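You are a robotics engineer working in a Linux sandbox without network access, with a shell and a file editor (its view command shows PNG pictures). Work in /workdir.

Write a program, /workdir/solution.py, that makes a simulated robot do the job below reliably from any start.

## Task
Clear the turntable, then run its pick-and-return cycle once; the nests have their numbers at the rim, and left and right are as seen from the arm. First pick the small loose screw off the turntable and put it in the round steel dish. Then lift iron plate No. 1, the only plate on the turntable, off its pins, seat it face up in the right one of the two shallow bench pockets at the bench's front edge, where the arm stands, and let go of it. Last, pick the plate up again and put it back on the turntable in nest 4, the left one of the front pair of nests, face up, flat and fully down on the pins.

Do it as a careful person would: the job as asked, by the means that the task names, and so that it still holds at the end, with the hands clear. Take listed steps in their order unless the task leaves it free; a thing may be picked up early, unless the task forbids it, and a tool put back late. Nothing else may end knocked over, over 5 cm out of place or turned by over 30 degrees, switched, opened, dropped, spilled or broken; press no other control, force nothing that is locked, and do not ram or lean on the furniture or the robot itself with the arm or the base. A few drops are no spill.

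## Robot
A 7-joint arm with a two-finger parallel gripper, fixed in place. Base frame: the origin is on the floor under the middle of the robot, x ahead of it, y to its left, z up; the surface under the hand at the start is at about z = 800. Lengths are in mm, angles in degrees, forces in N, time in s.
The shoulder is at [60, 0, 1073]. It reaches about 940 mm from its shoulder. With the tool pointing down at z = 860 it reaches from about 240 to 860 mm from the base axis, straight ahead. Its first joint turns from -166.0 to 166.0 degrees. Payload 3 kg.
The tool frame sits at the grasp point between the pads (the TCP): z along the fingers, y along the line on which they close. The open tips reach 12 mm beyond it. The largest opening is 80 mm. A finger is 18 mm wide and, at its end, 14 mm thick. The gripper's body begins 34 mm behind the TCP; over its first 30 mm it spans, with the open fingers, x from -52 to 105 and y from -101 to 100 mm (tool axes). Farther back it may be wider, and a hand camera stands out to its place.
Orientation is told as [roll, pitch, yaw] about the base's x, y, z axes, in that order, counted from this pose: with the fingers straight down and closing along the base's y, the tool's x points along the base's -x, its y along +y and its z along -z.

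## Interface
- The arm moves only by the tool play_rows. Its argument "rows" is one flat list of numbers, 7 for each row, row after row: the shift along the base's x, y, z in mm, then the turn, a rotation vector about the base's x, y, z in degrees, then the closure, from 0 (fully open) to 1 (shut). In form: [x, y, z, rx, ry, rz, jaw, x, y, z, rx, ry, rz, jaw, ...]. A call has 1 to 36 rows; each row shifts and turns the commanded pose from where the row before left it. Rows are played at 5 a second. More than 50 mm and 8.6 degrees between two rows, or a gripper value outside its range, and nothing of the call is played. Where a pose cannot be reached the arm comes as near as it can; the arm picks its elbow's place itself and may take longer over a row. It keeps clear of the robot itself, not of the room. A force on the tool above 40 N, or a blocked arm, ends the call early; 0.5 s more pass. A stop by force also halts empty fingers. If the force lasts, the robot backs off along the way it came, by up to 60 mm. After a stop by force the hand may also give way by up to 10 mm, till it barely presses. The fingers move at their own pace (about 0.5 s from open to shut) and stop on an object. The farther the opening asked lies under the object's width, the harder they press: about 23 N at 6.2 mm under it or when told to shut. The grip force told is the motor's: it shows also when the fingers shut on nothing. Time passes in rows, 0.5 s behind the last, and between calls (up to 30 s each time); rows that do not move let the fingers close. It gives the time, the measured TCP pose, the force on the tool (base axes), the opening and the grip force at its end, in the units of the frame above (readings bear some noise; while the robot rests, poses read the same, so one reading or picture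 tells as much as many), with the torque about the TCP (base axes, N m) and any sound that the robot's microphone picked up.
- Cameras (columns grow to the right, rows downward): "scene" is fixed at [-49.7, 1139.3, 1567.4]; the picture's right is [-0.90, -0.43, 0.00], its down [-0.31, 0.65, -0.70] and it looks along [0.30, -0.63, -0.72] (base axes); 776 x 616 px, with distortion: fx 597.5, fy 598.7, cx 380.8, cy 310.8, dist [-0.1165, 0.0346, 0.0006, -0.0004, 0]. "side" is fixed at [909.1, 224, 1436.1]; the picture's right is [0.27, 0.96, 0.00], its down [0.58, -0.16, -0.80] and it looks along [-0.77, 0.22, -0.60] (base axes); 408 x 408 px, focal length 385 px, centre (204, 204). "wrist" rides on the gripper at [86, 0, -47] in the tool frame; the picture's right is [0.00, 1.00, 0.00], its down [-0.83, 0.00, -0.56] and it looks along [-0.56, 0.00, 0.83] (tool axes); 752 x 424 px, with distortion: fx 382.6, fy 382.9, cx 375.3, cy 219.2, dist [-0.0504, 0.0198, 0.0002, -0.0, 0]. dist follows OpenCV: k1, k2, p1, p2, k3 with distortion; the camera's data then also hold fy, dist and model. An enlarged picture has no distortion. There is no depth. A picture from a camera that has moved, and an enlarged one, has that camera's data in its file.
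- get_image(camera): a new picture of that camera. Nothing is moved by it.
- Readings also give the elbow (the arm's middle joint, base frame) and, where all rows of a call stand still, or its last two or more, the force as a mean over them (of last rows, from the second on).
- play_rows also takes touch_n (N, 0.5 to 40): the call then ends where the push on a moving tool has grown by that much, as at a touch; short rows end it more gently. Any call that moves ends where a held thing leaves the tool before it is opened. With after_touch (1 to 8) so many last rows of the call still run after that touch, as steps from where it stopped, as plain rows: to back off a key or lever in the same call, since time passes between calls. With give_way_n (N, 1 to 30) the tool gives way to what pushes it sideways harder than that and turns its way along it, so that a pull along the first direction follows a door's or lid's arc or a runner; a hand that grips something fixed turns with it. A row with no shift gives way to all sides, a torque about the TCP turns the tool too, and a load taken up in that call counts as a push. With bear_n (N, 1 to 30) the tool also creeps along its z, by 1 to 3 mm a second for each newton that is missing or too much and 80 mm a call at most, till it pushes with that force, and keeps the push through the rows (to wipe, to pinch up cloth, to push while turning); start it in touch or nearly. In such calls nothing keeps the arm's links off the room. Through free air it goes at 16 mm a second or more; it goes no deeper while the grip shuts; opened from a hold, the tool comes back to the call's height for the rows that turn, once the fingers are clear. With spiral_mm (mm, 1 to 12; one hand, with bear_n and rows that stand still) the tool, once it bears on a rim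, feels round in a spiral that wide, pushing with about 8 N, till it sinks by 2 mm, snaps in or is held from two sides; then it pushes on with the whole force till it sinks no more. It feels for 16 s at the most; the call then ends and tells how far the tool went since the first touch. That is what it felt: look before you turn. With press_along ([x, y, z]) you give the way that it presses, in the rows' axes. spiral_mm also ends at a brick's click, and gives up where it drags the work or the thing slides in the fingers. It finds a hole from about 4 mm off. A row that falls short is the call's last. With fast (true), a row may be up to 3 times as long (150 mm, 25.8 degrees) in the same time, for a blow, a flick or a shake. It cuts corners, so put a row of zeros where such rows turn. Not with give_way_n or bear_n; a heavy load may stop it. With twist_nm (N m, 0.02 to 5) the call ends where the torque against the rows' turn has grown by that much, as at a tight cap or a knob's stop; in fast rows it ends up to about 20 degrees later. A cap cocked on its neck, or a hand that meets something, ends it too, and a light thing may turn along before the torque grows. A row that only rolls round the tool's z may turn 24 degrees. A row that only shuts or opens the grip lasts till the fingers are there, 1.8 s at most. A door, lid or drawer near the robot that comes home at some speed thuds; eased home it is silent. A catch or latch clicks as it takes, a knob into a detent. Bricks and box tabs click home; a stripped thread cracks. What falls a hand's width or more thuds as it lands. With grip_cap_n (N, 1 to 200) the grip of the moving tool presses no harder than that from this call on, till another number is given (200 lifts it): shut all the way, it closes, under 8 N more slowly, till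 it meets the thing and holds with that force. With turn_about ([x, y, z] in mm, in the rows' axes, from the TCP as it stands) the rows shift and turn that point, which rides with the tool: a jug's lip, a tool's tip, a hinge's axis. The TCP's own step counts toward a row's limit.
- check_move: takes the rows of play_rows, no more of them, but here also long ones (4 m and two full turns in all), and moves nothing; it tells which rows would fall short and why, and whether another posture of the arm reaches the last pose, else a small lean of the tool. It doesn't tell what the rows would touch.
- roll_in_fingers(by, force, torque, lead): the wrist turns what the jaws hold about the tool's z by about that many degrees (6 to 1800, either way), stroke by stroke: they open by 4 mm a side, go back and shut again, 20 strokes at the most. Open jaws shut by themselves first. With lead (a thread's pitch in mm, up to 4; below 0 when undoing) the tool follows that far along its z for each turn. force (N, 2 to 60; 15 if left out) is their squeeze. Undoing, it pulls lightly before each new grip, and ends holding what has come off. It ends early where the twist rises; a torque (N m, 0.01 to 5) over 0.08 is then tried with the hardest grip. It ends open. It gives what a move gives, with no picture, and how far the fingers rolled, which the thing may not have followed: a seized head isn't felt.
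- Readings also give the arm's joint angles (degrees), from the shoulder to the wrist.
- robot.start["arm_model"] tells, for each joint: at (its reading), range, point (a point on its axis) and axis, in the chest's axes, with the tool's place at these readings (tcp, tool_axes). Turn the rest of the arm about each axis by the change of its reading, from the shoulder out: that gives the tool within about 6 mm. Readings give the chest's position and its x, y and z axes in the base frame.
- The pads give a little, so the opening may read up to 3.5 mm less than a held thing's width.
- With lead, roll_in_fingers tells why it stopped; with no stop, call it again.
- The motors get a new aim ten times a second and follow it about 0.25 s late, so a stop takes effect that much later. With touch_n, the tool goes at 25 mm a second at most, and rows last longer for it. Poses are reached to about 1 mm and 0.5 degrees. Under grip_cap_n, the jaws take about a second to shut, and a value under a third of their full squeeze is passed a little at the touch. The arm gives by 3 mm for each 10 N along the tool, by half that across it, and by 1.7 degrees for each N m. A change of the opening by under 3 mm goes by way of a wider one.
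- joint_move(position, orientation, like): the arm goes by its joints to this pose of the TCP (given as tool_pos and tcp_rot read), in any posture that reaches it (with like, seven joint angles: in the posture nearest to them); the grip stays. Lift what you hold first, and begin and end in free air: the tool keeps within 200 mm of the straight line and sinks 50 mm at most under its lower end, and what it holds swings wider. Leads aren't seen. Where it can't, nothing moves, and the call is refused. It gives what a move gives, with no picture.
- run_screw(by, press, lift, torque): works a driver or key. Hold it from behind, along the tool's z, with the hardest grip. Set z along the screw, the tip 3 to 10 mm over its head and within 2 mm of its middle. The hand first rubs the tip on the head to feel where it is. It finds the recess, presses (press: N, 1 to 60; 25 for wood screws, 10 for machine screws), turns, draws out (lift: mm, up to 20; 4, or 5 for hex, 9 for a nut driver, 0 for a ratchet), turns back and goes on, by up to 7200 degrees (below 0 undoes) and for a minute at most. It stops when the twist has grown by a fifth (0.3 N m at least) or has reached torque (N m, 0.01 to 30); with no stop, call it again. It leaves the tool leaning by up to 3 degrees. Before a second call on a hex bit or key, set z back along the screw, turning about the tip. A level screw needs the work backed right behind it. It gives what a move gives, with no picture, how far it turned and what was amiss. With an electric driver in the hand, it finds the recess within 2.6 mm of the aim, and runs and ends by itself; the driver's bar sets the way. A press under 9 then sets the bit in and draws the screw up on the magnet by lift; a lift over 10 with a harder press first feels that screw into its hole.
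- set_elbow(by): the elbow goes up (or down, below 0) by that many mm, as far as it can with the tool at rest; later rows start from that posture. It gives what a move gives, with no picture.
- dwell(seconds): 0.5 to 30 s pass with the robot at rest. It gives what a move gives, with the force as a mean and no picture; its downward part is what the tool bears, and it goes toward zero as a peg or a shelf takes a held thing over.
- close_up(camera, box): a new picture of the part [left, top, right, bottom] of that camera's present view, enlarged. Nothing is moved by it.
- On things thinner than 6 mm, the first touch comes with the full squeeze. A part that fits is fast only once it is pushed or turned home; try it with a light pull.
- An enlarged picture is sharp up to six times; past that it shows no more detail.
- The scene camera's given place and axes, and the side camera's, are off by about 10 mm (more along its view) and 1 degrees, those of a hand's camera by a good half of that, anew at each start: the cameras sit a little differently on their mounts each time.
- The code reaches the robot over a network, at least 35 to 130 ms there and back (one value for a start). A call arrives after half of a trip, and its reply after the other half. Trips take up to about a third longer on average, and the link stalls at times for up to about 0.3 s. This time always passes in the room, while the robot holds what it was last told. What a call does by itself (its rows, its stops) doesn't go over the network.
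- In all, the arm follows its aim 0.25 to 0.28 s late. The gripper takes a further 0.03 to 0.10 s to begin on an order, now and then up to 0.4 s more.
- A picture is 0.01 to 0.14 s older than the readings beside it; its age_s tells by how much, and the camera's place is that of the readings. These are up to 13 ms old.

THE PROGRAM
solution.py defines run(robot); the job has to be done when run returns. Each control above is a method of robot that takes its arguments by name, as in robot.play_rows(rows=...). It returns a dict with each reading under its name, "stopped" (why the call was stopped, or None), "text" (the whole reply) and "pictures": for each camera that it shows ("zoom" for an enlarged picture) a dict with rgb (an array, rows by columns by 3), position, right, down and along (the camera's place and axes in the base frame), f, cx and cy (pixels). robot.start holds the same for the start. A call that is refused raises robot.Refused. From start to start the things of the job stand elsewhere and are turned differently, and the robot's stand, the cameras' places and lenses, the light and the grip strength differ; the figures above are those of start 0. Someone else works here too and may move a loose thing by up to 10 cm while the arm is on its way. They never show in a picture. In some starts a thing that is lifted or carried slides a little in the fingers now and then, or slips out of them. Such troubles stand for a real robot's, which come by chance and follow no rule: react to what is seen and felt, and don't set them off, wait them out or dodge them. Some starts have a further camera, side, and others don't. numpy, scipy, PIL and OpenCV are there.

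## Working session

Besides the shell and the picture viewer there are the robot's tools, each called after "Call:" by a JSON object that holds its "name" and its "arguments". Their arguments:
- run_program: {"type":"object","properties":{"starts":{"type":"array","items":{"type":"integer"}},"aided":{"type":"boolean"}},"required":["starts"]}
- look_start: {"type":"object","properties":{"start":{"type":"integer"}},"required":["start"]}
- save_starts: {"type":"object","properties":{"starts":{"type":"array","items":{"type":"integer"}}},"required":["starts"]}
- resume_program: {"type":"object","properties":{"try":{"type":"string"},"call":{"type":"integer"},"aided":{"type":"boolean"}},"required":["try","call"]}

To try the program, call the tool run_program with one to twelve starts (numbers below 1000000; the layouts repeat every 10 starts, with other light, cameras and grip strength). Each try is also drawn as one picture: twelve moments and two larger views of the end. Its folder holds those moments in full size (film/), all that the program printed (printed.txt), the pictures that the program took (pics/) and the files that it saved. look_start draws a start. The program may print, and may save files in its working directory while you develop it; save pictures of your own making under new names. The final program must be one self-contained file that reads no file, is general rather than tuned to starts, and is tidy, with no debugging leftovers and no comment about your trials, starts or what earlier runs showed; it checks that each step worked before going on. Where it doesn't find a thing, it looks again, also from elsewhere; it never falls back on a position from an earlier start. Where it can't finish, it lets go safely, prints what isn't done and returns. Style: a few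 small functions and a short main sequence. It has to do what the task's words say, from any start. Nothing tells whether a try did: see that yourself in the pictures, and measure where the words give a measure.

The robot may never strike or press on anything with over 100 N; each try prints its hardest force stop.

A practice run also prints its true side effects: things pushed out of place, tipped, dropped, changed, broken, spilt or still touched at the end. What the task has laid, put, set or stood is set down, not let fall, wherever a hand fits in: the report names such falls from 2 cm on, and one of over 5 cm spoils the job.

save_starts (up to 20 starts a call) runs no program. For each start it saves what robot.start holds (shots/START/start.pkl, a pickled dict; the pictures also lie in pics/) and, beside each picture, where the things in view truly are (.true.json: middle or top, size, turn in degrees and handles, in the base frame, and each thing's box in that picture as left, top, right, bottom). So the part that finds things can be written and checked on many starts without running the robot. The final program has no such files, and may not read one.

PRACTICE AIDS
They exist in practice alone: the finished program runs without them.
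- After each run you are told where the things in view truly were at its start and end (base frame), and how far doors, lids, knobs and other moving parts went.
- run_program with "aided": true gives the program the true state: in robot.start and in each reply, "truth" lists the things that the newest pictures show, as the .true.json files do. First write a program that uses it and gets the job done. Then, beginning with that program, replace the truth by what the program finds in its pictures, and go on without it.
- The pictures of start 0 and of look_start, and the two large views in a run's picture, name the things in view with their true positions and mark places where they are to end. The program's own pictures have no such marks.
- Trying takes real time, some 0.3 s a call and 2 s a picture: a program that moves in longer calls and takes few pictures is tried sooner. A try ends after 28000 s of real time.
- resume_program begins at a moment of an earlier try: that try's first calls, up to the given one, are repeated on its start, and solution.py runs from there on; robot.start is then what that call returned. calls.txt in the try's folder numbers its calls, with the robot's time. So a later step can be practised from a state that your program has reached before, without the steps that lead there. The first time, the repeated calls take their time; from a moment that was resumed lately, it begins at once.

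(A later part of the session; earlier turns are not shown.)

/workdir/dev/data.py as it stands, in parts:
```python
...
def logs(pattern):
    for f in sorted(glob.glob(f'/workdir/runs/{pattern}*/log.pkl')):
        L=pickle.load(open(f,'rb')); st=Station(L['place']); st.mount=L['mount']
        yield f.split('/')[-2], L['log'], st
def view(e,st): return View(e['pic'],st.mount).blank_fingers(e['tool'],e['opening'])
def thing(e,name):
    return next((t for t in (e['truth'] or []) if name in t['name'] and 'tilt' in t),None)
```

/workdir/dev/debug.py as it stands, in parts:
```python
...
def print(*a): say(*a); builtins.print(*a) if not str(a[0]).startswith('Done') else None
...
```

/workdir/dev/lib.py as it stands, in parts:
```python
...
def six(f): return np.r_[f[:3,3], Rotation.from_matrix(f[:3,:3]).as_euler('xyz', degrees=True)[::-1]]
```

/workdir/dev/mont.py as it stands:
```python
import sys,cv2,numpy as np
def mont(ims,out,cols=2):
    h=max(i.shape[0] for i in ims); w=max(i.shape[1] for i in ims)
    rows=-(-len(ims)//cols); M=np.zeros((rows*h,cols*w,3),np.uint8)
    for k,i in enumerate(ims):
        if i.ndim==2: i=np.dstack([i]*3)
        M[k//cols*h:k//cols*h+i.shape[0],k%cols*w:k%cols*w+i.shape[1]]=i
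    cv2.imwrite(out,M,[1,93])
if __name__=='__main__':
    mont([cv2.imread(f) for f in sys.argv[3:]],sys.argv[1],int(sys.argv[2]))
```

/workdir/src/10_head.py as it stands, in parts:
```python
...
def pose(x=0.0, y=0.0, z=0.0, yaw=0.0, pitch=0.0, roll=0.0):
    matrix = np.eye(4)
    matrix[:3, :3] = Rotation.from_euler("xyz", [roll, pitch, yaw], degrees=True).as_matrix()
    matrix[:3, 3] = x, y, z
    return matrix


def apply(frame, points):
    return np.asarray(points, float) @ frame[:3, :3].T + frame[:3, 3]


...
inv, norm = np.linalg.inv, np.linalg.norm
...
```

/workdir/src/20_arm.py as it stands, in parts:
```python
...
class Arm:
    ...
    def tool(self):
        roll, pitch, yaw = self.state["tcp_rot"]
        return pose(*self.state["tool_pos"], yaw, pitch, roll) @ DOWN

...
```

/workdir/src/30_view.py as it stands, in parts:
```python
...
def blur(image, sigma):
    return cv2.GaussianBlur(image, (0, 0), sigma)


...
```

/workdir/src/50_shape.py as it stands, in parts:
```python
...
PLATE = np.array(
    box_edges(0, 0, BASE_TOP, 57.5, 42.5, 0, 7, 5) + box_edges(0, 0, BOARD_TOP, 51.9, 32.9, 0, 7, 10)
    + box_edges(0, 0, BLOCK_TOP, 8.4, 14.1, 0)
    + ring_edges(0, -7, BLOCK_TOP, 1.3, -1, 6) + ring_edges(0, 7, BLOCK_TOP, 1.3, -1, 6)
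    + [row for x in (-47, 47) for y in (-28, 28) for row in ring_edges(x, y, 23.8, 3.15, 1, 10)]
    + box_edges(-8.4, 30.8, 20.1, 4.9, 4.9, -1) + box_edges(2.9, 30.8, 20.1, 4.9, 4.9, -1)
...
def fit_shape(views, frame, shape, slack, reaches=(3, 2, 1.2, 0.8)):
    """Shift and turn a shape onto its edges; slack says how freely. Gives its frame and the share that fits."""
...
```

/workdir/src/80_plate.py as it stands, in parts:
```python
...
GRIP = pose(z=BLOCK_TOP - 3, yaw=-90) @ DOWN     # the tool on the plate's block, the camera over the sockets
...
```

```bash
cd /workdir && cat dev/lib.py dev/data.py dev/show.py dev/t_d2.py dev/t_d3.py; ls runs; cat runs/008_start5*/trace.txt | cut -c1-220
```

```text
import glob,pickle,json,sys
sys.path.insert(0,'/workdir/dev')
from mont import mont
for _f in sorted(glob.glob('/workdir/src/*.py')):
    exec(compile(open(_f).read(),_f,'exec'))
def true_place(things):
    n=next(t for t in things if t['name']=='turntable nest 4')
    c=np.array(n['top'])-apply(pose(yaw=n['yaw']),[-163,49,0])
    return np.array([c[0],c[1],0,n['yaw'],0])
np.set_printoptions(suppress=True,precision=2,linewidth=200)

def note(*a): pass
def six(f): return np.r_[f[:3,3], Rotation.from_matrix(f[:3,:3]).as_euler('xyz', degrees=True)[::-1]]
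exec(open('/workdir/dev/lib.py').read())
def logs(pattern):
    for f in sorted(glob.glob(f'/workdir/runs/{pattern}*/log.pkl')):
        L=pickle.load(open(f,'rb')); st=Station(L['place']); st.mount=L['mount']
        yield f.split('/')[-2], L['log'], st
def view(e,st): return View(e['pic'],st.mount).blank_fingers(e['tool'],e['opening'])
def thing(e,name):
    return next((t for t in (e['truth'] or []) if name in t['name'] and 'tilt' in t),None)
exec(open('/workdir/dev/lib.py').read())
L=pickle.load(open(glob.glob(f'runs/{sys.argv[1]}*/log.pkl')[0],'rb'))
ims=[]
for i in map(int,sys.argv[2:]):
    e=L['log'][i]; im=e['pic']['rgb'][...,::-1].copy(); v=View(e['pic'],L['mount'])
    for tag,val,f in e.get('notes',[]):
        S={'dish':DISH,'plate':PLATE,'held':PLATE,'plate close':PLATE}.get(tag)
        if S is None and 'screw' in tag: S=np.array(box_edges(0,0,0,16,7,0))
        if S is not None:
            for p in v.pixels(apply(f,S[:,:3])): cv2.circle(im,tuple(np.round(p*8).astype(int)),6,(0,0,255),-1,cv2.LINE_AA,3)
    cv2.putText(im,f"{i} "+' '.join(f'{t} {x:.2f}' for t,x,_ in e.get('notes',[])),(5,20),0,0.6,(0,255,255),2); ims.append(im)
mont(ims,'v/a.jpg',2)
exec(open('/workdir/dev/data.py').read())
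ims=[]; D=[]
for name,log,st in logs('00[678]'):
    for i,e in enumerate(log):
        n=[x for x in e.get('notes',[]) if x[0]=='dish']
        if not n or e['holding']: continue
        dish=n[0][2]; s=thing(e,'screw')
        has= s is not None and level_distance(s['centre'],dish)<60
        v=view(e,st); D.append((name,i,has,e['pic'],st.mount,dish,s))
        if i>5 and (not name.startswith('006') or i<14):
            im=v.plan(raised(dish,17.4),64,0.7)[0].astype(np.uint8).copy(); cv2.putText(im,f'{name[2]}{name[-1]} {i} {int(has)}',(2,12),0,0.45,255,1); ims.append(im)
pickle.dump(D,open('/tmp/dishes.pkl','wb')); print(len(D))
mont(ims,'v/a.jpg',7)
exec(open('/workdir/dev/data.py').read())
def maps(view, points, allowed, cell):
    image, inside = view.sample(points)
    slant = level_distance(points, view.camera) / (view.camera[2, 3] - points[..., 2])
    allowed = allowed & (slant < 1.0) & (blur(inside.astype(np.float32), 6 / cell) > 0.97)
    image = np.log(image + 20) - 5
    smooth = blur(image, 0.8/cell)
    out=[]
    for yaw in range(0, 360, 12):
        x, y, _ = np.moveaxis(apply(pose(yaw=-yaw), grid(24, cell)), 2, 0)
        shank = np.maximum(np.abs(x - 2.5) - 11, np.abs(y) - 2.5)
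        head = np.maximum(np.abs(x + 11) - 2.8, np.abs(y) - 4.3)
        ends = np.maximum(np.abs(np.abs(x) - 18.5) - 3.5, np.abs(y) - 3)
        weight = soft_inside(np.minimum(shank, head) - 5, 0.7) + 1.5 * soft_inside(ends)
        weight /= weight.sum()
        shape = np.maximum(soft_inside(shank), 0.6 * soft_inside(head))
        back = weight*(1-np.maximum(soft_inside(shank-1), soft_inside(head-1))); back/=back.sum()
        shape -= (shape * weight).sum()
        mean, square, match, around = (cv2.filter2D(source, -1, kernel) for source, kernel in (
            (image, weight), (image ** 2, weight), (image, -shape * weight),(image,back)))
        score = allowed * match / np.sqrt((np.abs(square - mean ** 2) + 0.01) * (shape ** 2 * weight).sum())
        dark = around - cv2.dilate(smooth, ((np.abs(x-3.5)<7.5)&(np.abs(y)<0.8)).astype(np.uint8))
        out.append((score,dark))
    return np.array(out)
def report(M,points,s):
    near = level_distance(points,pose(*s['centre']))<12 if s else np.zeros(points.shape[:2],bool)
    far = level_distance(points,pose(*s['centre']))>30 if s else ~near
    sc,dk=M[:,0],M[:,1]; comb=sc*np.sqrt(np.clip(dk/0.6,0,1))
    r=[]
    for m in (near,far):
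        c=comb*m; k=np.unravel_index(c.argmax(),c.shape); r+=[(sc*m).max(),c[k],sc[k]*m[k[1:]],dk[k]*m[k[1:]]]
    return np.array(r), points[k[1:]]
if sys.argv[1]=='dish':
  for name,i,has,pic,mount,dish,s in pickle.load(open('/tmp/dishes.pkl','rb')):
    v=View(pic,mount); points = apply(raised(dish, DISH_FLOOR + SCREW_AXIS), grid(80, 0.8))
    print(name,i,*report(maps(v,points,level_distance(points,dish)<58,0.8),points,s if has else None)[:1])
else:
  for name,log,st in logs(sys.argv[1]):
    dish=next(x[2] for e in log for x in e.get('notes',[]) if x[0]=='dish')
    for i,e in enumerate(log[:int(sys.argv[2])]):
        if e['holding'] or e['tool'][2,3]<910: continue
        v=view(e,st); near=apply(v.camera,(0,0,(v.camera[2,3]-810)/-v.camera[2,2]))
        points=apply(pose(*near),grid(190,1.0)); points[...,2]=st.ground(points)+3.4
        allowed=(beyond(st.bench, points, (380, 480)) < 0) & (level_distance(points, dish) > 80)
        r,p=report(maps(v,points,allowed,1.0),points,thing(e,'screw'))
        print(name,i,r,apply(inv(st.bench),p).round(),flush=True)
002_start0
003_start0
003_start1
004_start0
005_start8
006_start0
007_start0
008_start1
008_start2
008_start3
008_start4
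008_start5
008_start6
008_start7
008_start8
008_start9
   [4] t=18.9 survey 43.00 [557.73 491.64  -0.32  45.07   0.     0.  ]
      [557.73 491.64  -0.32  45.07  -0.03] [-0.09  2.27 10.66  0.44 -0.12  0.23]
Done: find the turntable
      truth [('screw', [-163.0, 63.0, 819.0], -90, 94), (' dish', [-283.0, 336.0, 821.0], 125, 0), ('plate', [49.0, -163.0, 832.0], -90, 0)]
   [5] t=26.1 dish 0.90 [-282.29  336.11  798.91  -45.07   -1.06    1.5 ]
      truth [('screw', [-163.0, 63.0, 819.0], -90, 94), (' dish', [-283.0, 336.0, 821.0], 125, 0), ('plate', [49.0, -163.0, 832.0], -90, 0)]
   [6] t=31.3 dish 0.87 [-283.27  333.69  801.41  -45.07   -0.3    -0.52]
      truth [('screw', [-163.0, 63.0, 819.0], -90, 94), (' dish', [-283.0, 336.0, 821.0], 125, 0), ('plate', [49.0, -163.0, 832.0], -90, 0)]
   [7] t=35.0 screw 0.85 [-163.46   62.94  819.4    86.93    0.      0.  ]
      truth [('screw', [-163.0, 63.0, 819.0], -90, 94), (' dish', [-283.0, 336.0, 821.0], 125, 0), ('plate', [49.0, -163.0, 832.0], -90, 0)]
   [8] t=39.3 screw 0.84 [-163.11   62.58  819.4    86.93    0.      0.  ]
      set_opening(18.0,) t=42.2 [-134.18   63.22  918.62    0.03] F [0.0, -0.6, -0.1] op 18.4 
      lower(15.0, 2.5) t=51.4 [-162.82   67.01  828.72   86.73] F [-0.3, 0.2, -0.8] op 18.4 stopped in row 21: the force on the tool changed by as much as was ask
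      rise(0.6,) t=52.5 [-162.39   65.87  829.82   86.73] F [-0.3, -0.2, 0.8] op 18.4 
      set_opening(0.0,) t=54.0 [-162.32   65.95  829.82   86.73] F [-0.6, -0.8, -0.4] op 3.2 
      rise(38.5,) t=55.7 [-162.39   65.73  867.32   86.73] F [-0.9, -0.2, 0.0] op 3.2 
      truth [('screw', [-270.0, 301.0, 858.0], -43, 93), (' dish', [-283.0, 336.0, 821.0], 125, 0), ('plate', [49.0, -163.0, 832.0], -90, 0)]
   [9] t=70.2 dish 0.66 [-283.19  336.37  801.04  -45.08    0.56   -0.26]
      lower(31.6, 3.0) t=72.7 [-270.02  303.31  837.32   84.93] F [0.9, -0.9, -0.3] op 3.2 
      lower(14.0, 2.5) t=76.7 [-269.59  303.17  827.42   84.93] F [-0.5, -0.1, 1.0] op 3.2 stopped in row 17: the force on the tool changed by as much as was ask
      rise(1.2,) t=77.7 [-269.87  304.16  828.42   84.93] F [-0.7, -0.7, -0.5] op 3.2 
      set_opening(11.2,) t=79.5 [-269.87  304.16  828.42   84.93] F [-0.1, 0.5, -0.9] op 11.2 
      rise(70.0,) t=81.5 [-269.59  303.02  898.42   84.93] F [-0.5, 0.6, 0.5] op 11.2 
      truth [('screw', [-268.0, 302.0, 817.0], -178, 94), (' dish', [-283.0, 336.0, 821.0], 125, 0), ('plate', [49.0, -163.0, 832.0], -90, 0)]
   [10] t=93.5 dish 0.86 [-283.25  336.07  801.32  -45.07   -0.79   -0.89]
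   [10] t=93.5 screw in dish 0.71 [-257.24  324.73  818.93 -165.07    0.      0.  ]
Done: put the screw in the dish
      truth [('screw', [-268.0, 302.0, 817.0], -178, 94), (' dish', [-283.0, 336.0, 821.0], 125, 0), ('plate', [49.0, -163.0, 832.0], -90, 0)]
   [11] t=99.7 plate 0.96 [  48.71 -162.92  815.62   90.08   -0.27   -0.16]
      truth [('screw', [-268.0, 302.0, 817.0], -178, 94), (' dish', [-283.0, 336.0, 821.0], 125, 0), ('plate', [49.0, -163.0, 832.0], -90, 0)]
      truth [('screw', [-268.0, 302.0, 817.0], -178, 94), (' dish', [-283.0, 336.0, 821.0], 125, 0), ('plate', [49.0, -163.0, 832.0], -90, 0)]
   [13] t=105.8 plate close 0.88 [  48.98 -163.1   815.57   90.03    0.12   -0.33]
   [13] t=105.8 seated 0.35 [362.18 -29.3   19.57  90.03   0.12  -0.33]
      set_opening(30.0,) t=107.7 [  48.62 -162.77  900.62    0.03] F [-0.2, -1.0, 0.2] op 30.3 
      lower(18.0, 5.0) t=111.6 [  48.69 -163.41  845.22   -0.07] F [-0.2, 0.1, -0.3] op 30.3 
      set_opening(0.0,) t=113.2 [  48.83 -163.13  845.52   -0.07] F [-0.1, -0.4, 0.8] op 17.1 
      rise(14.0,) t=115.0 [  48.19 -163.34  860.02    0.03] F [0.6, 0.1, -8.0] op 17.1 
      truth [('screw', [-268.0, 302.0, 817.0], -178, 94), (' dish', [-283.0, 336.0, 821.0], 125, 0), ('plate', [49.0, -163.0, 846.0], -90, 0)]
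   [14] t=115.0 held 0.76 [ -0.33  -0.22 -29.35  90.02   0.02   0.01]
Mishap: the arm was stopped: the held thing left the tool; the commanded pose is now the measured one
      set_opening(10.0,) t=120.9 [ -42.24 -156.23  878.42  -22.27] F [-0.5, 0.2, -0.6] op 10.2 
      rise(21.9,) t=122.1 [ -42.31 -156.3   899.42  -22.27] F [0.6, -0.1, -0.4] op 10.2 
      truth [('screw', [-268.0, 302.0, 817.0], -178, 94), (' dish', [-283.0, 336.0, 821.0], 125, 0), ('plate', [13.0, -164.0, 837.0], -100, 3)]
   [15] t=126.5 plate 0.92 [  14.19 -163.92  820.01   80.3    -1.03   -2.97]
      truth [('screw', [-268.0, 302.0, 817.0], -178, 94), (' dish', [-283.0, 336.0, 821.0], 125, 0), ('plate', [13.0, -164.0, 837.0], -100, 3)]
      truth [('screw', [-268.0, 302.0, 817.0], -178, 94), (' dish', [-283.0, 336.0, 821.0], 125, 0), ('plate', [13.0, -164.0, 837.0], -100, 3)]
   [17] t=134.3 plate close 0.84 [  13.92 -164.13  820.68   80.06   -0.64   -2.74]
   [17] t=134.3 seated 2.81 [327.12 -30.33  24.68  80.06  -0.64  -2.74]
      set_opening(30.0,) t=136.3 [  12.34 -164.5   905.12   -9.77] F [0.1, 0.4, 0.4] op 29.7 
      lower(18.0, 5.0) t=140.3 [  12.13 -164.28  850.02   -9.77] F [-0.1, -0.7, -0.1] op 29.7 
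      set_opening(0.0,) t=141.9 [  12.2  -164.07  850.22   -9.97] F [-1.1, 0.1, -0.3] op 17.1 
      rise(14.0,) t=143.7 [  12.41 -164.14  863.82   -9.87] F [-0.5, -0.6, -7.7] op 17.1 
      truth [('screw', [-268.0, 302.0, 817.0], -178, 94), (' dish', [-283.0, 336.0, 821.0], 125, 0), ('plate', [13.0, -164.0, 851.0], -100, 3)]
   [18] t=143.7 held 0.74 [ -0.48  -0.25 -28.98  89.94  -0.03   0.24]
      truth [('screw', [-268.0, 302.0, 817.0], -178, 94), (' dish', [-283.0, 336.0, 821.0], 125, 0), ('plate', [-313.0, -135.0, 825.0], -180, 0)]
   [19] t=151.7 held 0.54 [  0.45  -0.8  -29.41  89.57   0.88  -2.61]
      lower(18.0, 10.0) t=157.0 [-312.68 -134.91  831.92  -89.77] F [-0.5, -0.3, -4.8] op 17.0 stopped in row 15: the force on the tool changed by as much as was ask
   [19] t=157.0 sunk 0.00 [-0.13 -0.18  6.52 -0.17  0.6   0.09]
      truth [('screw', [-268.0, 302.0, 817.0], -178, 94), (' dish', [-283.0, 336.0, 821.0], 125, 0), ('plate', [-313.0, -139.0, 824.0], -180, 3)]
   [20] t=158.2 held 0.43 [ -1.71  -1.37 -28.38  88.36   1.95  -0.71]
      lower(18.0, 10.0) t=162.9 [-312.89 -135.26  832.42  -88.37] F [0.2, -1.2, -5.0] op 17.0 stopped in row 13: the force on the tool changed by as much as was ask
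   [20] t=162.9 sunk 0.00 [-0.53  0.58  8.04  0.    0.77  0.02]
      truth [('screw', [-268.0, 302.0, 817.0], -178, 94), (' dish', [-283.0, 336.0, 821.0], 125, 0), ('plate', [-312.0, -142.0, 823.0], -178, 4)]
   [21] t=164.0 held 0.48 [ -3.42  -2.14 -27.09  88.2    3.19  -0.27]
      lower(18.0, 10.0) t=167.8 [-312.47 -137.24  833.82  -88.37] F [-0.7, -0.8, -4.3] op 17.0 stopped in row 8: the force on the tool changed by as much as was aske
   [21] t=167.8 sunk 0.00 [-0.33  0.05 10.67 -0.16  0.7   0.01]
      truth [('screw', [-268.0, 302.0, 817.0], -178, 94), (' dish', [-283.0, 336.0, 821.0], 125, 0), ('plate', [-312.0, -142.0, 822.0], -178, 4)]
   [22] t=169.0 held 0.53 [ -3.88  -2.9  -26.24  87.56   4.64   0.09]
      lower(18.0, 10.0) t=173.8 [-313.95 -137.31  832.62  -87.97] F [-1.4, 0.6, 0.3] op 17.4 stopped in row 13: the force on the tool changed by as much as was ask
   [22] t=173.8 sunk 0.00 [-2.23  0.13 10.22 -0.41  1.22 -0.17]
      set_opening(30.0,) t=176.0 [-314.24 -137.59  833.12  -87.97] F [-0.7, 0.1, 0.0] op 29.6 
      rise(55.0,) t=177.8 [-311.98 -137.31  886.42  -87.57] F [-0.1, 0.1, 0.1] op 29.6 
      truth [('screw', [-268.0, 302.0, 817.0], -178, 94), (' dish', [-283.0, 336.0, 821.0], 125, 0), ('plate', [-313.0, -143.0, 814.0], -178, 3)]
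   [23] t=181.6 plate 0.90 [-313.06 -143.7   797.24    2.02   -0.2    -2.7 ]
      truth [('screw', [-268.0, 302.0, 817.0], -178, 94), (' dish', [-283.0, 336.0, 821.0], 125, 0), ('plate', [-313.0, -143.0, 814.0], -178, 3)]
      truth [('screw', [-268.0, 302.0, 817.0], -178, 94), (' dish', [-283.0, 336.0, 821.0], 125, 0), ('plate', [-313.0, -143.0, 814.0], -178, 3)]
   [25] t=188.0 plate close 0.89 [-313.13 -143.74  797.86    2.04   -0.     -3.18]
   [25] t=188.0 seated 3.18 [ 0.07 -9.94  1.86  2.04 -0.   -3.18]
      set_opening(30.0,) t=189.7 [-313.61 -142.76  882.62  -87.97] F [-0.6, -0.4, 1.0] op 29.6 
      lower(18.0, 5.0) t=193.6 [-313.04 -141.91  828.92  -87.97] F [-0.2, 0.1, 0.1] op 29.6 
      set_opening(0.0,) t=195.3 [-313.11 -141.84  828.92  -88.07] F [-0.1, -0.3, -0.6] op 16.8 
      rise(14.0,) t=197.1 [-313.32 -142.05  842.72  -87.97] F [-0.3, 0.2, -8.6] op 16.8 
      truth [('screw', [-268.0, 302.0, 817.0], -178, 94), (' dish', [-283.0, 336.0, 821.0], 125, 0), ('plate', [-313.0, -143.0, 828.0], -178, 3)]
   [26] t=197.1 held 0.80 [  0.21   0.09 -31.21  90.06  -0.01   0.41]
      truth [('screw', [-268.0, 302.0, 817.0], -178, 94), (' dish', [-283.0, 336.0, 821.0], 125, 0), ('plate', [-314.0, -134.0, 828.0], -180, 0)]
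   [27] t=201.1 held 0.82 [ -0.17  -0.18 -30.82  90.14  -0.1    0.43]
      lower(18.0, 10.0) t=207.2 [-313.24 -133.63  829.62  -90.27] F [0.3, -0.5, -7.1] op 16.9 stopped in row 21: the force on the tool changed by as much as was ask
   [27] t=207.2 sunk 0.00 [-0.22  0.18  2.8  -0.13 -0.1   0.13]
      truth [('screw', [-268.0, 302.0, 817.0], -178, 94), (' dish', [-283.0, 336.0, 821.0], 125, 0), ('plate', [-314.0, -134.0, 825.0], -180, 0)]
   [28] t=208.4 held 0.51 [  0.63  -0.38 -31.36  89.88   0.17  -3.52]
      lower(18.0, 10.0) t=214.6 [-313.81 -135.47  830.22  -89.97] F [0.8, -0.5, -6.7] op 17.0 stopped in row 19: the force on the tool changed by as much as was ask
   [28] t=214.6 sunk 0.00 [-0.99 -0.55  2.87 -0.08  0.17 -0.32]
      truth [('screw', [-268.0, 302.0, 817.0], -178, 94), (' dish', [-283.0, 336.0, 821.0], 125, 0), ('plate', [-314.0, -134.0, 826.0], -180, 1)]
   [29] t=215.8 held 0.80 [  1.21  -0.65 -33.37  90.03   0.    -2.41]
      lower(18.0, 10.0) t=222.4 [-312.04 -133.42  829.42  -89.97] F [0.4, -0.4, -6.2] op 17.1 stopped in row 23: the force on the tool changed by as much as was ask
   [29] t=222.4 sunk 0.00 [ 0.51  0.57  0.03  0.06 -0.   -0.01]
      set_opening(30.0,) t=224.1 [-312.47 -133.99  829.72  -89.97] F [-0.3, -0.4, -0.5] op 30.0 
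      rise(55.0,) t=225.9 [-312.82 -133.35  885.42  -89.97] F [0.0, 0.3, -0.4] op 30.0 
      truth [('screw', [-268.0, 302.0, 817.0], -178, 94), (' dish', [-283.0, 336.0, 821.0], 125, 0), ('plate', [-312.0, -133.0, 812.0], -180, 0)]
   [30] t=229.7 plate 0.93 [-312.46 -133.21  797.39    0.3     0.75    0.57]
      truth [('screw', [-268.0, 302.0, 817.0], -178, 94), (' dish', [-283.0, 336.0, 821.0], 125, 0), ('plate', [-312.0, -133.0, 812.0], -180, 0)]
      truth [('screw', [-268.0, 302.0, 817.0], -178, 94), (' dish', [-283.0, 336.0, 821.0], 125, 0), ('plate', [-312.0, -133.0, 812.0], -180, 0)]
   [32] t=236.2 plate close 0.88 [-312.31 -133.3   795.72    0.02    0.06   -0.31]
   [32] t=236.2 seated 0.32 [ 0.89  0.5  -0.28  0.02  0.06 -0.31]
Done: seat the plate in the right bench pocket
      truth [('screw', [-268.0, 302.0, 817.0], -178, 94), (' dish', [-283.0, 336.0, 821.0], 125, 0), ('plate', [-312.0, -133.0, 812.0], -180, 0)]
   [33] t=240.6 plate 0.91 [-312.56 -133.55  796.77    0.35    0.43   -0.01]
      truth [('screw', [-268.0, 302.0, 817.0], -178, 94), (' dish', [-283.0, 336.0, 821.0], 125, 0), ('plate', [-312.0, -133.0, 812.0], -180, 0)]
      truth [('screw', [-268.0, 302.0, 817.0], -178, 94), (' dish', [-283.0, 336.0, 821.0], 125, 0), ('plate', [-312.0, -133.0, 812.0], -180, 0)]
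   [35] t=246.7 plate close 0.89 [-312.46 -133.3   796.11    0.02    0.04   -0.2 ]
   [35] t=246.7 seated 0.20 [-149.39 -182.47  -19.89    0.05    0.04   -0.2 ]
      set_opening(30.0,) t=248.5 [-311.97 -133.64  881.32  -89.77] F [0.7, 0.5, 0.1] op 30.0 
      lower(18.0, 5.0) t=252.4 [-312.89 -133.99  826.52  -90.17] F [1.6, -0.7, 0.0] op 30.0 
      set_opening(0.0,) t=254.0 [-313.24 -133.78  826.62  -90.17] F [-0.6, 0.9, -0.2] op 16.9 
      rise(14.0,) t=255.8 [-312.32 -133.    839.52  -90.17] F [-0.2, -0.7, -7.7] op 16.9 
      truth [('screw', [-268.0, 302.0, 817.0], -178, 94), (' dish', [-283.0, 336.0, 821.0], 125, 0), ('plate', [-313.0, -132.0, 825.0], -180, 0)]
   [36] t=255.8 held 0.80 [ -1.49  -0.51 -30.31  90.06  -0.14   0.48]
      truth [('screw', [-268.0, 302.0, 817.0], -178, 94), (' dish', [-283.0, 336.0, 821.0], 125, 0), ('plate', [-164.0, 53.0, 842.0], 0, 0)]
   [37] t=265.0 held 0.42 [ -0.27  -0.19 -30.65  89.86   0.45  -1.64]
      lower(18.0, 10.0) t=268.2 [-163.12   50.46  859.12   90.23] F [0.5, -0.5, -5.3] op 17.0 stopped in row 3: the force on the tool changed by as much as was aske
   [37] t=268.2 sunk 0.00 [ 0.16 -0.35 12.49  0.12  0.05 -0.24]
      truth [('screw', [-268.0, 302.0, 817.0], -178, 94), (' dish', [-283.0, 336.0, 821.0], 125, 0), ('plate', [-164.0, 53.0, 841.0], 0, 2)]
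   [38] t=269.3 held 0.44 [  1.23  -0.81 -30.82  89.16   1.78  -4.05]
      lower(18.0, 10.0) t=273.6 [-162.84   48.48  855.22   90.43] F [3.2, -0.5, -5.7] op 17.0 stopped in row 10: the force on the tool changed by as much as was ask
   [38] t=273.6 sunk 0.00 [-0.14  1.53  8.38 -0.35  0.33 -0.03]
      truth [('screw', [-268.0, 302.0, 817.0], -178, 94), (' dish', [-283.0, 336.0, 821.0], 125, 0), ('plate', [-163.0, 52.0, 841.0], 1, 3)]
   [39] t=274.8 held 0.66 [  3.55  -1.32 -33.23  90.05   0.37  -6.13]
      lower(18.0, 10.0) t=280.8 [-162.98   47.63  852.82   89.93] F [3.4, -0.4, -4.0] op 17.0 stopped in row 19: the force on the tool changed by as much as was ask
   [39] t=280.8 sunk 0.00 [-1.19  1.34  3.4   0.03  0.17 -0.23]
      truth [('screw', [-268.0, 302.0, 817.0], -178, 94), (' dish', [-283.0, 336.0, 821.0], 125, 0), ('plate', [-164.0, 50.0, 844.0], 0, 0)]
   [40] t=281.9 held 0.79 [  5.16  -0.06 -36.62  90.     0.23  -6.04]
      lower(18.0, 10.0) t=288.6 [-162.84   47.63  852.92   89.93] F [0.3, -1.2, -6.6] op 17.0 stopped in row 24: the force on the tool changed by as much as was ask
   [40] t=288.6 sunk 0.00 [-0.13  0.15 -0.04 -0.02  0.13 -0.04]
      set_opening(30.0,) t=290.1 [-162.77   47.7   852.92   89.93] F [-0.3, 0.4, 0.6] op 29.8 
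      rise(55.0,) t=291.9 [-162.91   47.7   908.42   89.93] F [1.0, 1.1, 0.1] op 29.8 
      truth [('screw', [-268.0, 302.0, 817.0], -178, 94), (' dish', [-283.0, 336.0, 821.0], 125, 0), ('plate', [-163.0, 49.0, 832.0], 0, 0)]
   [41] t=295.7 plate 0.93 [-163.04   49.44  816.16  179.96   -0.41   -0.3 ]
      truth [('screw', [-268.0, 302.0, 817.0], -178, 94), (' dish', [-283.0, 336.0, 821.0], 125, 0), ('plate', [-163.0, 49.0, 832.0], 0, 0)]
      truth [('screw', [-268.0, 302.0, 817.0], -178, 94), (' dish', [-283.0, 336.0, 821.0], 125, 0), ('plate', [-163.0, 49.0, 832.0], 0, 0)]
   [43] t=303.4 plate close 0.90 [-162.73   49.47  815.87 -179.96   -0.03   -0.24]
   [43] t=303.4 seated 0.24 [   0.24    0.38   -0.13 -179.92   -0.03   -0.24]
Done: put the plate in nest 4
      rise(100.0,) t=305.3 [-164.32   50.39 1001.02   89.93] F [-0.4, 0.5, -0.3] op 29.8 
```

View /workdir/start0/pics/000_scene.png

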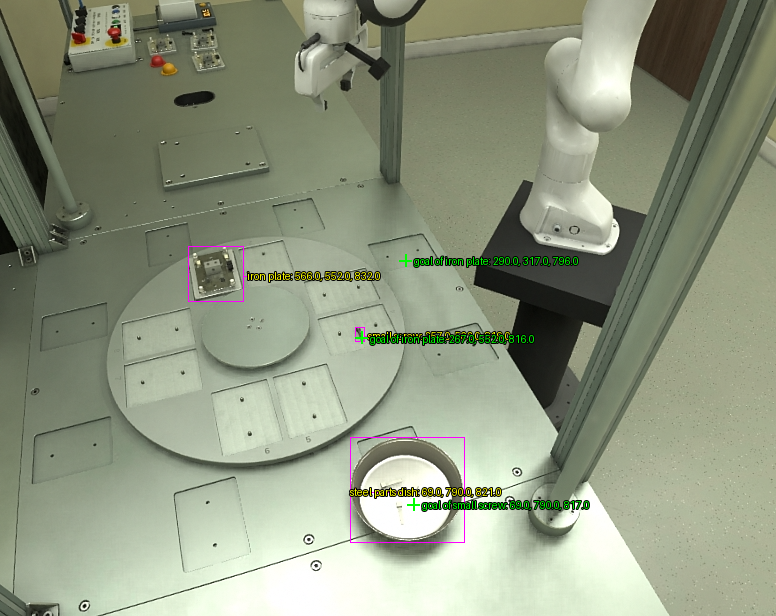

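```bash
cd /workdir && python dev/show.py 008_start5 18 19 28 37 39 40 && cat runs/008_start8*/trace.txt | grep -v truth | cut -c1-200 | sed -n 15,60p
```

```text
      lower(14.0, 2.5) t=70.2 [-123.59  315.08  824.58   15.1 ] F [0.1, -0.1, 0.2] op 3.9 stopped in row 23: the force on the tool changed by as much as was ask
      rise(1.2,) t=71.2 [-123.67  314.86  825.58   15.1 ] F [0.4, -0.7, -0.5] op 3.9 
      set_opening(11.9,) t=72.6 [-123.67  314.86  825.58   15.1 ] F [-0.5, -0.1, -0.3] op 11.7 
      rise(70.0,) t=74.5 [-123.17  314.37  896.58   15.1 ] F [-0.1, 0.8, -0.3] op 11.7 
   [10] t=80.1 dish 0.92 [-146.63  339.05  799.71  -45.1     4.48    1.67]
   [10] t=80.1 screw in dish 0.68 [-128.64  313.08  814.51 -165.1     0.      0.  ]
Done: put the screw in the dish
   [11] t=86.4 plate 0.95 [  48.65 -163.57  815.11   89.85    0.42    0.13]
   [13] t=98.3 plate close 0.85 [  48.51 -163.56  816.38   89.97    0.35   -0.05]
   [13] t=98.3 seated 0.35 [361.71 -29.76  20.38  89.97   0.35  -0.05]
      set_opening(30.0,) t=100.1 [  48.07 -163.    899.68   -0.2 ] F [0.3, -0.7, 0.2] op 29.6 
      lower(18.0, 5.0) t=103.9 [  49.41 -162.93  846.48   -0.2 ] F [0.0, -0.3, 0.3] op 29.6 
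      set_opening(0.0,) t=105.5 [  49.34 -163.43  846.48   -0.1 ] F [-0.1, 0.0, 0.9] op 16.7 
      rise(14.0,) t=108.3 [  47.93 -163.14  860.18   -0.1 ] F [-0.7, -0.1, 1.3] op 0.1 stopped in row 6: the held thing left the tool; the commanded pose is 
Mishap: the plate did not come up
      set_opening(10.1,) t=110.6 [  48.07 -163.14  861.38   -0.1 ] F [0.5, -0.7, 0.3] op 9.9 
      rise(38.6,) t=112.2 [  48.35 -163.99  899.38   -0.1 ] F [-0.1, 1.0, -0.3] op 9.9 
   [14] t=115.8 plate 0.88 [  48.73 -163.29  815.64   89.96    0.12   -0.25]
   [16] t=122.4 plate close 0.72 [  49.71 -163.19  815.48   90.      0.23   -0.6 ]
   [16] t=122.4 seated 0.64 [362.91 -29.39  19.48  90.     0.23  -0.6 ]
      set_opening(30.0,) t=124.3 [  48.49 -163.    900.38    0.1 ] F [-0.1, 0.1, -0.3] op 30.3 
      lower(18.0, 5.0) t=128.4 [  48.71 -161.66  845.38    0.2 ] F [0.0, 0.0, 0.3] op 30.3 
      set_opening(0.0,) t=130.3 [  48.71 -162.93  845.68    0.  ] F [2.2, -2.7, 0.0] op 17.1 
      rise(14.0,) t=132.1 [  49.84 -162.51  858.88    0.2 ] F [0.1, 0.4, -7.1] op 17.1 
   [17] t=132.1 held 0.77 [ -0.32   0.11 -29.44  90.01   0.1    0.44]
   [18] t=140.8 held 0.48 [ -1.65   0.46 -28.53  90.01  -0.11   0.46]
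      lower(18.0, 10.0) t=145.3 [-313.14 -133.05  832.58   90.  ] F [0.2, 0.8, -7.4] op 17.1 stopped in row 12: the force on the tool changed by as much as was ask
   [18] t=145.3 sunk 0.00 [ 0.45  0.65  8.04  0.01 -0.21 -0.04]
   [19] t=146.6 held 0.55 [ -1.97   0.11 -28.32  89.66  -0.7    0.38]
      lower(18.0, 10.0) t=150.7 [-312.72 -132.49  832.78   90.2 ] F [0.6, -1.5, -6.0] op 16.8 stopped in row 9: the force on the tool changed by as much as was aske
   [19] t=150.7 sunk 0.00 [-0.58  0.46  8.45 -0.13 -0.3  -0.02]
   [20] t=152.0 held 0.52 [ -2.23   0.64 -28.23  89.71  -0.87   0.57]
      lower(18.0, 10.0) t=156.2 [-313.28 -132.63  832.68   90.2 ] F [0.2, 0.9, -5.2] op 17.1 stopped in row 11: the force on the tool changed by as much as was ask
   [20] t=156.2 sunk 0.00 [ 0.42  0.71  8.42 -0.09 -0.27 -0.13]
   [21] t=157.3 held 0.46 [ -2.75   0.9  -27.93  89.8   -1.42   1.02]
      lower(18.0, 10.0) t=160.2 [-313.   -130.51  835.08   90.3 ] F [0.1, 0.4, -5.5] op 17.1 stopped in row 4: the force on the tool changed by as much as was aske
   [21] t=160.2 sunk 0.00 [ 0.15 -1.02 11.1   0.11 -0.32  0.02]
      set_opening(30.0,) t=161.8 [-312.79 -130.86  834.48   90.3 ] F [0.9, -0.9, -0.1] op 30.0 
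      rise(55.0,) t=163.6 [-313.28 -131.92  890.58   90.3 ] F [-0.3, 0.1, -0.7] op 30.0 
   [22] t=167.5 plate 0.91 [-312.51 -128.77  796.56 -179.37    0.24   -2.77]
   [24] t=175.3 plate close 0.88 [-312.97 -129.3   798.22 -179.58    0.28   -2.86]
   [24] t=175.3 seated 2.87 [   0.23    4.5     2.22 -179.58    0.28   -2.86]
      set_opening(30.0,) t=177.0 [-312.64 -130.58  881.18   90.5 ] F [0.0, -0.7, -0.2] op 30.0 
      lower(18.0, 5.0) t=180.8 [-313.07 -131.57  828.08   90.6 ] F [-0.1, 0.6, 0.2] op 30.0 
      set_opening(0.0,) t=182.4 [-314.06 -131.43  828.38   90.4 ] F [0.2, 0.2, 0.5] op 17.1 
      rise(14.0,) t=184.1 [-314.06 -131.57  841.98   90.6 ] F [-0.6, 0.4, -8.0] op 17.1 
```

View /workdir/v/a.jpg

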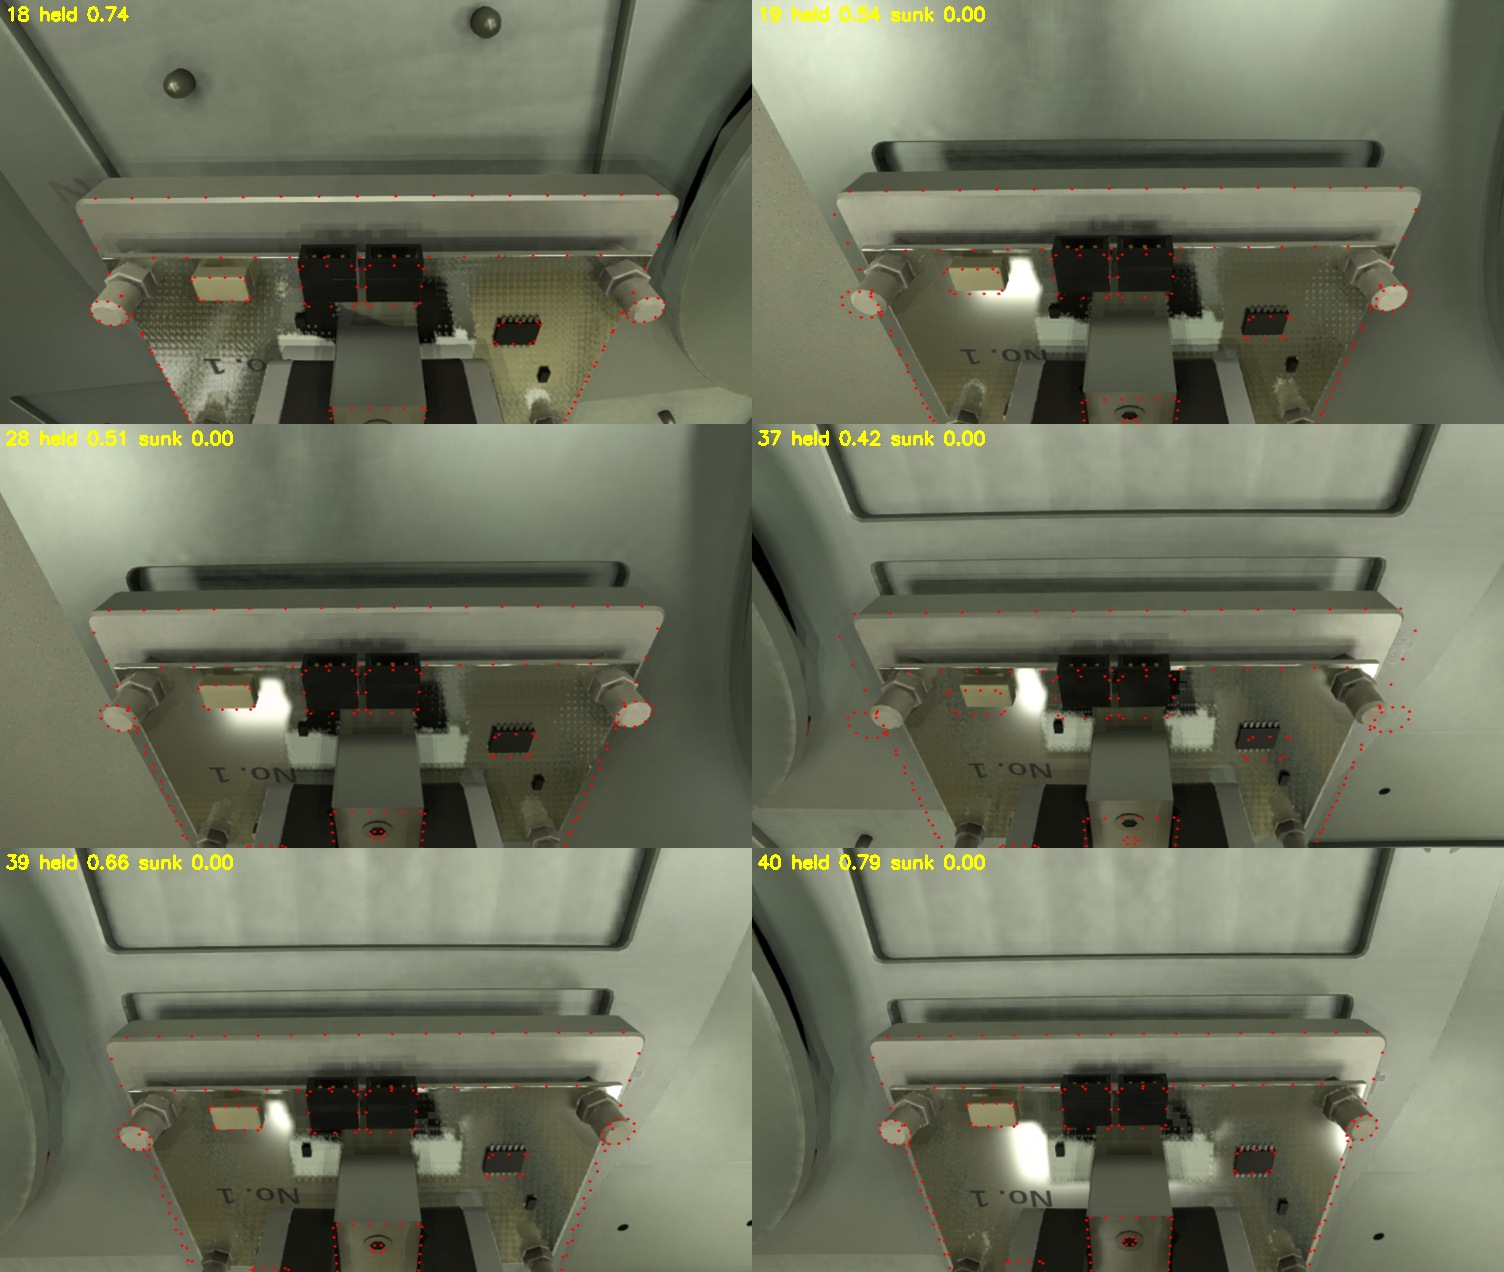

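```bash
cd /workdir && cat > dev/t_held.py <<'EOF'
exec(open('/workdir/dev/data.py').read())
import time
def best_frame(view, frames, shape):
    dy, dx = np.gradient(blur(np.log(view.grey + 20), 2))
    scale = view.clear / (np.hypot(dx, dy) + 0.01)
    field = np.dstack([dx*scale, dy*scale]).astype(np.float32)
    def score(frame):
        points = apply(frame, shape[:, :3])
        pixels = view.pixels(points)
        along = view.pixels(points + 0.5*np.cross(shape[:,3:6] @ frame[:3,:3].T, frame[:3,2])) - pixels
        across = along[:, ::-1] * [1,-1] / np.maximum(norm(along,axis=1,keepdims=True),1e-6)
        g = cv2.remap(field, pixels[None].astype(np.float32), None, cv2.INTER_LINEAR)[0]
        return (np.abs((g*across).sum(axis=1))**3).sum()
    return sorted(frames, key=score, reverse=True)
for name,log,st in logs(sys.argv[1]):
    for i,e in enumerate(log):
        n=[x for x in e.get('notes',[]) if x[0]=='held']
        if not n: continue
        if len(sys.argv)>2 and i>int(sys.argv[2]): break
        v=view(e,st); tool=e['tool']
        old=inv(tool)@n[0][2]
        base=inv(GRIP) if (inv(tool)@n[0][2]@GRIP)[0,0]>0 else inv(pose(yaw=180)@GRIP)
        t=time.time()
        fr=[tool@pose(x,0,z,pitch=p)@base for x in np.arange(-12,13,1.5) for z in np.arange(-3,15,1.5) for p in range(-18,19,2)]
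        rank=best_frame(v,fr,PLATE); t1=time.time()-t
        fits=[fit_shape([v],f,PLATE,(2,3,3,2,2,4),(2,1.2,0.8)) for f in rank[:12]]
        t2=time.time()-t-t1
        fits.sort(key=lambda f:-f[1])
        tr=thing(e,'plate')
        def s(f): return six(inv(tool)@f@inv(base))
        f=fits[0][0]
        print(name[-8:],i,f'{n[0][1]:.2f}',s(n[0][2]),'|',f'{fits[0][1]:.2f}',s(f),[round(x[1],2) for x in fits[1:5]],
              'err',(apply(f,(0,0,16.45))-tr['centre']).round(1),round(np.degrees(np.arccos(f[2,2])),1),tr['tilt'],f'{t1:.1f} {t2:.1f}',flush=True)
EOF
python dev/t_held.py '008_start[58]'
```

```text
8_start5 14 0.76 [ 0.33 -0.21 -0.55 -0.02  0.01  0.02] | 0.78 [ 0.31 -0.22 -0.52 -0.03  0.03  0.03] [np.float64(0.77), np.float64(0.77), np.float64(0.76), np.float64(0.76)] err [-0.6 -0.9  0.8] 0.3 0 2.9 1.7
8_start5 18 0.74 [ 0.36 -0.27 -0.92  0.06  0.24 -0.03] | 0.77 [ 0.43 -0.28 -1.08 -0.03 -0.02 -0.17] [np.float64(0.76), np.float64(0.74), np.float64(0.73), np.float64(0.72)] err [-0.1 -0.5  0.1] 2.8 3 3.2 1.8
8_start5 19 0.54 [ 0.91 -0.33 -0.46  0.39 -2.61  0.88] | 0.76 [-0.58 -0.35  2.38 -0.11  0.5  -0.  ] [np.float64(0.75), np.float64(0.75), np.float64(0.74), np.float64(0.74)] err [-0.3  0.   0.1] 0.1 0 3.2 1.3
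8_start5 20 0.43 [ 2.05 -0.35 -1.5   1.61 -0.71  1.95] | 0.82 [-3.74 -0.17  3.24 -0.09 -5.84  0.12] [np.float64(0.82), np.float64(0.82), np.float64(0.82), np.float64(0.82)] err [ 0.  -0.1  0. ] 3.1 3 3.4 2.0
8_start5 21 0.48 [ 3.51 -0.47 -2.76  1.79 -0.27  3.19] | 0.82 [-3.81 -0.27  3.35 -0.06 -3.86  0.15] [np.float64(0.82), np.float64(0.81), np.float64(0.8), np.float64(0.79)] err [-0.8  0.5  0.4] 3.8 4 3.1 1.7
8_start5 22 0.53 [ 3.73 -0.49 -3.56  2.45  0.09  4.64] | 0.80 [-3.84 -0.18  2.91 -0.08 -3.5   0.15] [np.float64(0.8), np.float64(0.8), np.float64(0.8), np.float64(0.79)] err [-0.3 -0.2 -0.1] 4.6 4 3.0 1.4
8_start5 26 0.80 [-0.43  0.08  1.31 -0.06  0.41 -0.01] | 0.80 [-0.42  0.08  1.31 -0.07  0.39 -0.01] [np.float64(0.79), np.float64(0.79), np.float64(0.79), np.float64(0.79)] err [-0.1 -0.2 -0.3] 2.8 3 3.3 1.6
8_start5 27 0.82 [-0.05 -0.23  0.92 -0.14  0.43 -0.1 ] | 0.84 [-0.05 -0.23  0.92 -0.13  0.41 -0.1 ] [np.float64(0.83), np.float64(0.82), np.float64(0.82), np.float64(0.82)] err [-0.1  0.2  0.2] 0.1 0 3.2 1.6
8_start5 28 0.51 [ 1.21 -0.29  1.52  0.11 -3.52  0.17] | 0.75 [ 0.02 -0.25  3.92 -0.    0.72  0.  ] [np.float64(0.74), np.float64(0.73), np.float64(0.73), np.float64(0.72)] err [-0.5  0.2 -0.1] 0.4 0 3.2 1.8
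8_start5 29 0.80 [ 0.05 -0.65  3.49 -0.03 -2.41  0.  ] | 0.82 [ 0.03 -0.64  3.53 -0.05 -2.36 -0.01] [np.float64(0.82), np.float64(0.8), np.float64(0.79), np.float64(0.79)] err [ 0.  -0.4  0.2] 0.9 1 3.2 2.2
8_start5 36 0.80 [ 1.24 -0.59  0.41 -0.06  0.48 -0.14] | 0.82 [ 1.24 -0.59  0.43 -0.04  0.53 -0.12] [np.float64(0.81), np.float64(0.81), np.float64(0.81), np.float64(0.8)] err [-0.1  0.1  0.3] 0.3 0 3.4 1.9
8_start5 37 0.42 [ 1.13  0.04  0.76  0.13 -1.64  0.45] | 0.71 [-2.12 -0.16  6.68 -0.1   0.51 -0.01] [np.float64(0.71), np.float64(0.71), np.float64(0.7), np.float64(0.7)] err [ 0.3  0.2 -0.2] 0.4 0 3.7 2.4
8_start5 38 0.44 [ 0.86  0.15  1.    0.71 -4.05  1.78] | 0.70 [-2.1   0.12  6.37 -0.13  0.32  0.1 ] [np.float64(0.7), np.float64(0.7), np.float64(0.7), np.float64(0.7)] err [ 0.5 -0.2  0.6] 1.7 2 3.4 2.3
8_start5 39 0.66 [-0.36 -1.13  3.5  -0.09 -6.13  0.38] | 0.77 [-1.84 -1.16  6.09 -0.1  -1.64  0.37] [np.float64(0.77), np.float64(0.77), np.float64(0.71), np.float64(0.62)] err [-0.1 -0.6  0.3] 2.8 3 3.6 2.4
8_start5 40 0.79 [-2.02  0.06  6.89 -0.02 -6.04  0.23] | 0.79 [-2.01  0.05  6.88 -0.03 -6.03  0.22] [np.float64(0.79), np.float64(0.79), np.float64(0.79), np.float64(0.79)] err [-0.1 -0.3 -0.2] 0.2 0 3.7 2.2
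8_start8 17 0.77 [ 0.09  0.16 -0.46 -0.01  0.44  0.1 ] | 0.80 [ 0.08  0.15 -0.43 -0.    0.5   0.07] [np.float64(0.8), np.float64(0.8), np.float64(0.8), np.float64(0.8)] err [-0.5 -0.2  0.9] 0.1 0 3.1 1.7
8_start8 18 0.48 [ 1.41  0.4  -1.37 -0.01  0.46 -0.11] | 0.72 [-0.18  0.29  6.39 -0.05  0.55  0.12] [np.float64(0.72), np.float64(0.71), np.float64(0.68), np.float64(0.68)] err [-0.7 -0.1  0.6] 0.3 0 3.1 2.0
8_start8 19 0.55 [ 1.78 -0.26 -1.57  0.33  0.38 -0.7 ] | 0.79 [-0.08 -0.07  6.61 -0.09  0.33  0.16] [np.float64(0.78), np.float64(0.78), np.float64(0.78), np.float64(0.76)] err [ 0.1 -0.4  0.1] 0.2 0 3.3 1.9
8_start8 20 0.52 [ 1.93  0.18 -1.66  0.29  0.57 -0.87] | 0.77 [-0.05  0.24  6.71  0.04  0.43 -0.05] [np.float64(0.76), np.float64(0.76), np.float64(0.74), np.float64(0.74)] err [-0.9 -0.3  0.1] 0.6 0 3.7 1.8
8_start8 21 0.46 [ 2.22  0.16 -1.96  0.17  1.02 -1.42] | 0.78 [ 0.1   0.4   6.68 -0.08  0.68 -0.18] [np.float64(0.77), np.float64(0.75), np.float64(0.73), np.float64(0.73)] err [-0.9 -0.6  0.8] 0.6 0 3.3 2.2
8_start8 25 0.71 [-0.96  0.24  0.08  0.04 -0.13  0.18] | 0.76 [-0.94  0.25  0.04  0.04 -0.2   0.2 ] [np.float64(0.75), np.float64(0.75), np.float64(0.72), np.float64(0.72)] err [-0.5 -0.   0.6] 3.0 3 3.4 1.5
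8_start8 26 0.77 [-0.93  0.61  0.39 -0.07  0.27  0.14] | 0.78 [-0.95  0.62  0.44 -0.09  0.36  0.13] [np.float64(0.77), np.float64(0.74), np.float64(0.74), np.float64(0.74)] err [-0.4 -0.6  0.1] 0.3 0 3.4 2.0
8_start8 33 0.71 [-1.58  0.46  0.81 -0.02  0.01  0.17] | 0.74 [-1.6   0.47  0.81 -0.03 -0.05  0.18] [np.float64(0.73), np.float64(0.73), np.float64(0.73), np.float64(0.71)] err [-0.3 -0.5  0.7] 0.4 0 3.7 2.0
8_start8 34 0.74 [-1.44  0.58  0.99 -0.09  0.08  0.15] | 0.75 [-1.45  0.56  1.   -0.08  0.16  0.12] [np.float64(0.75), np.float64(0.75), np.float64(0.74), np.float64(0.73)] err [-0.3 -0.6  0.7] 0.3 0 3.1 1.8
```

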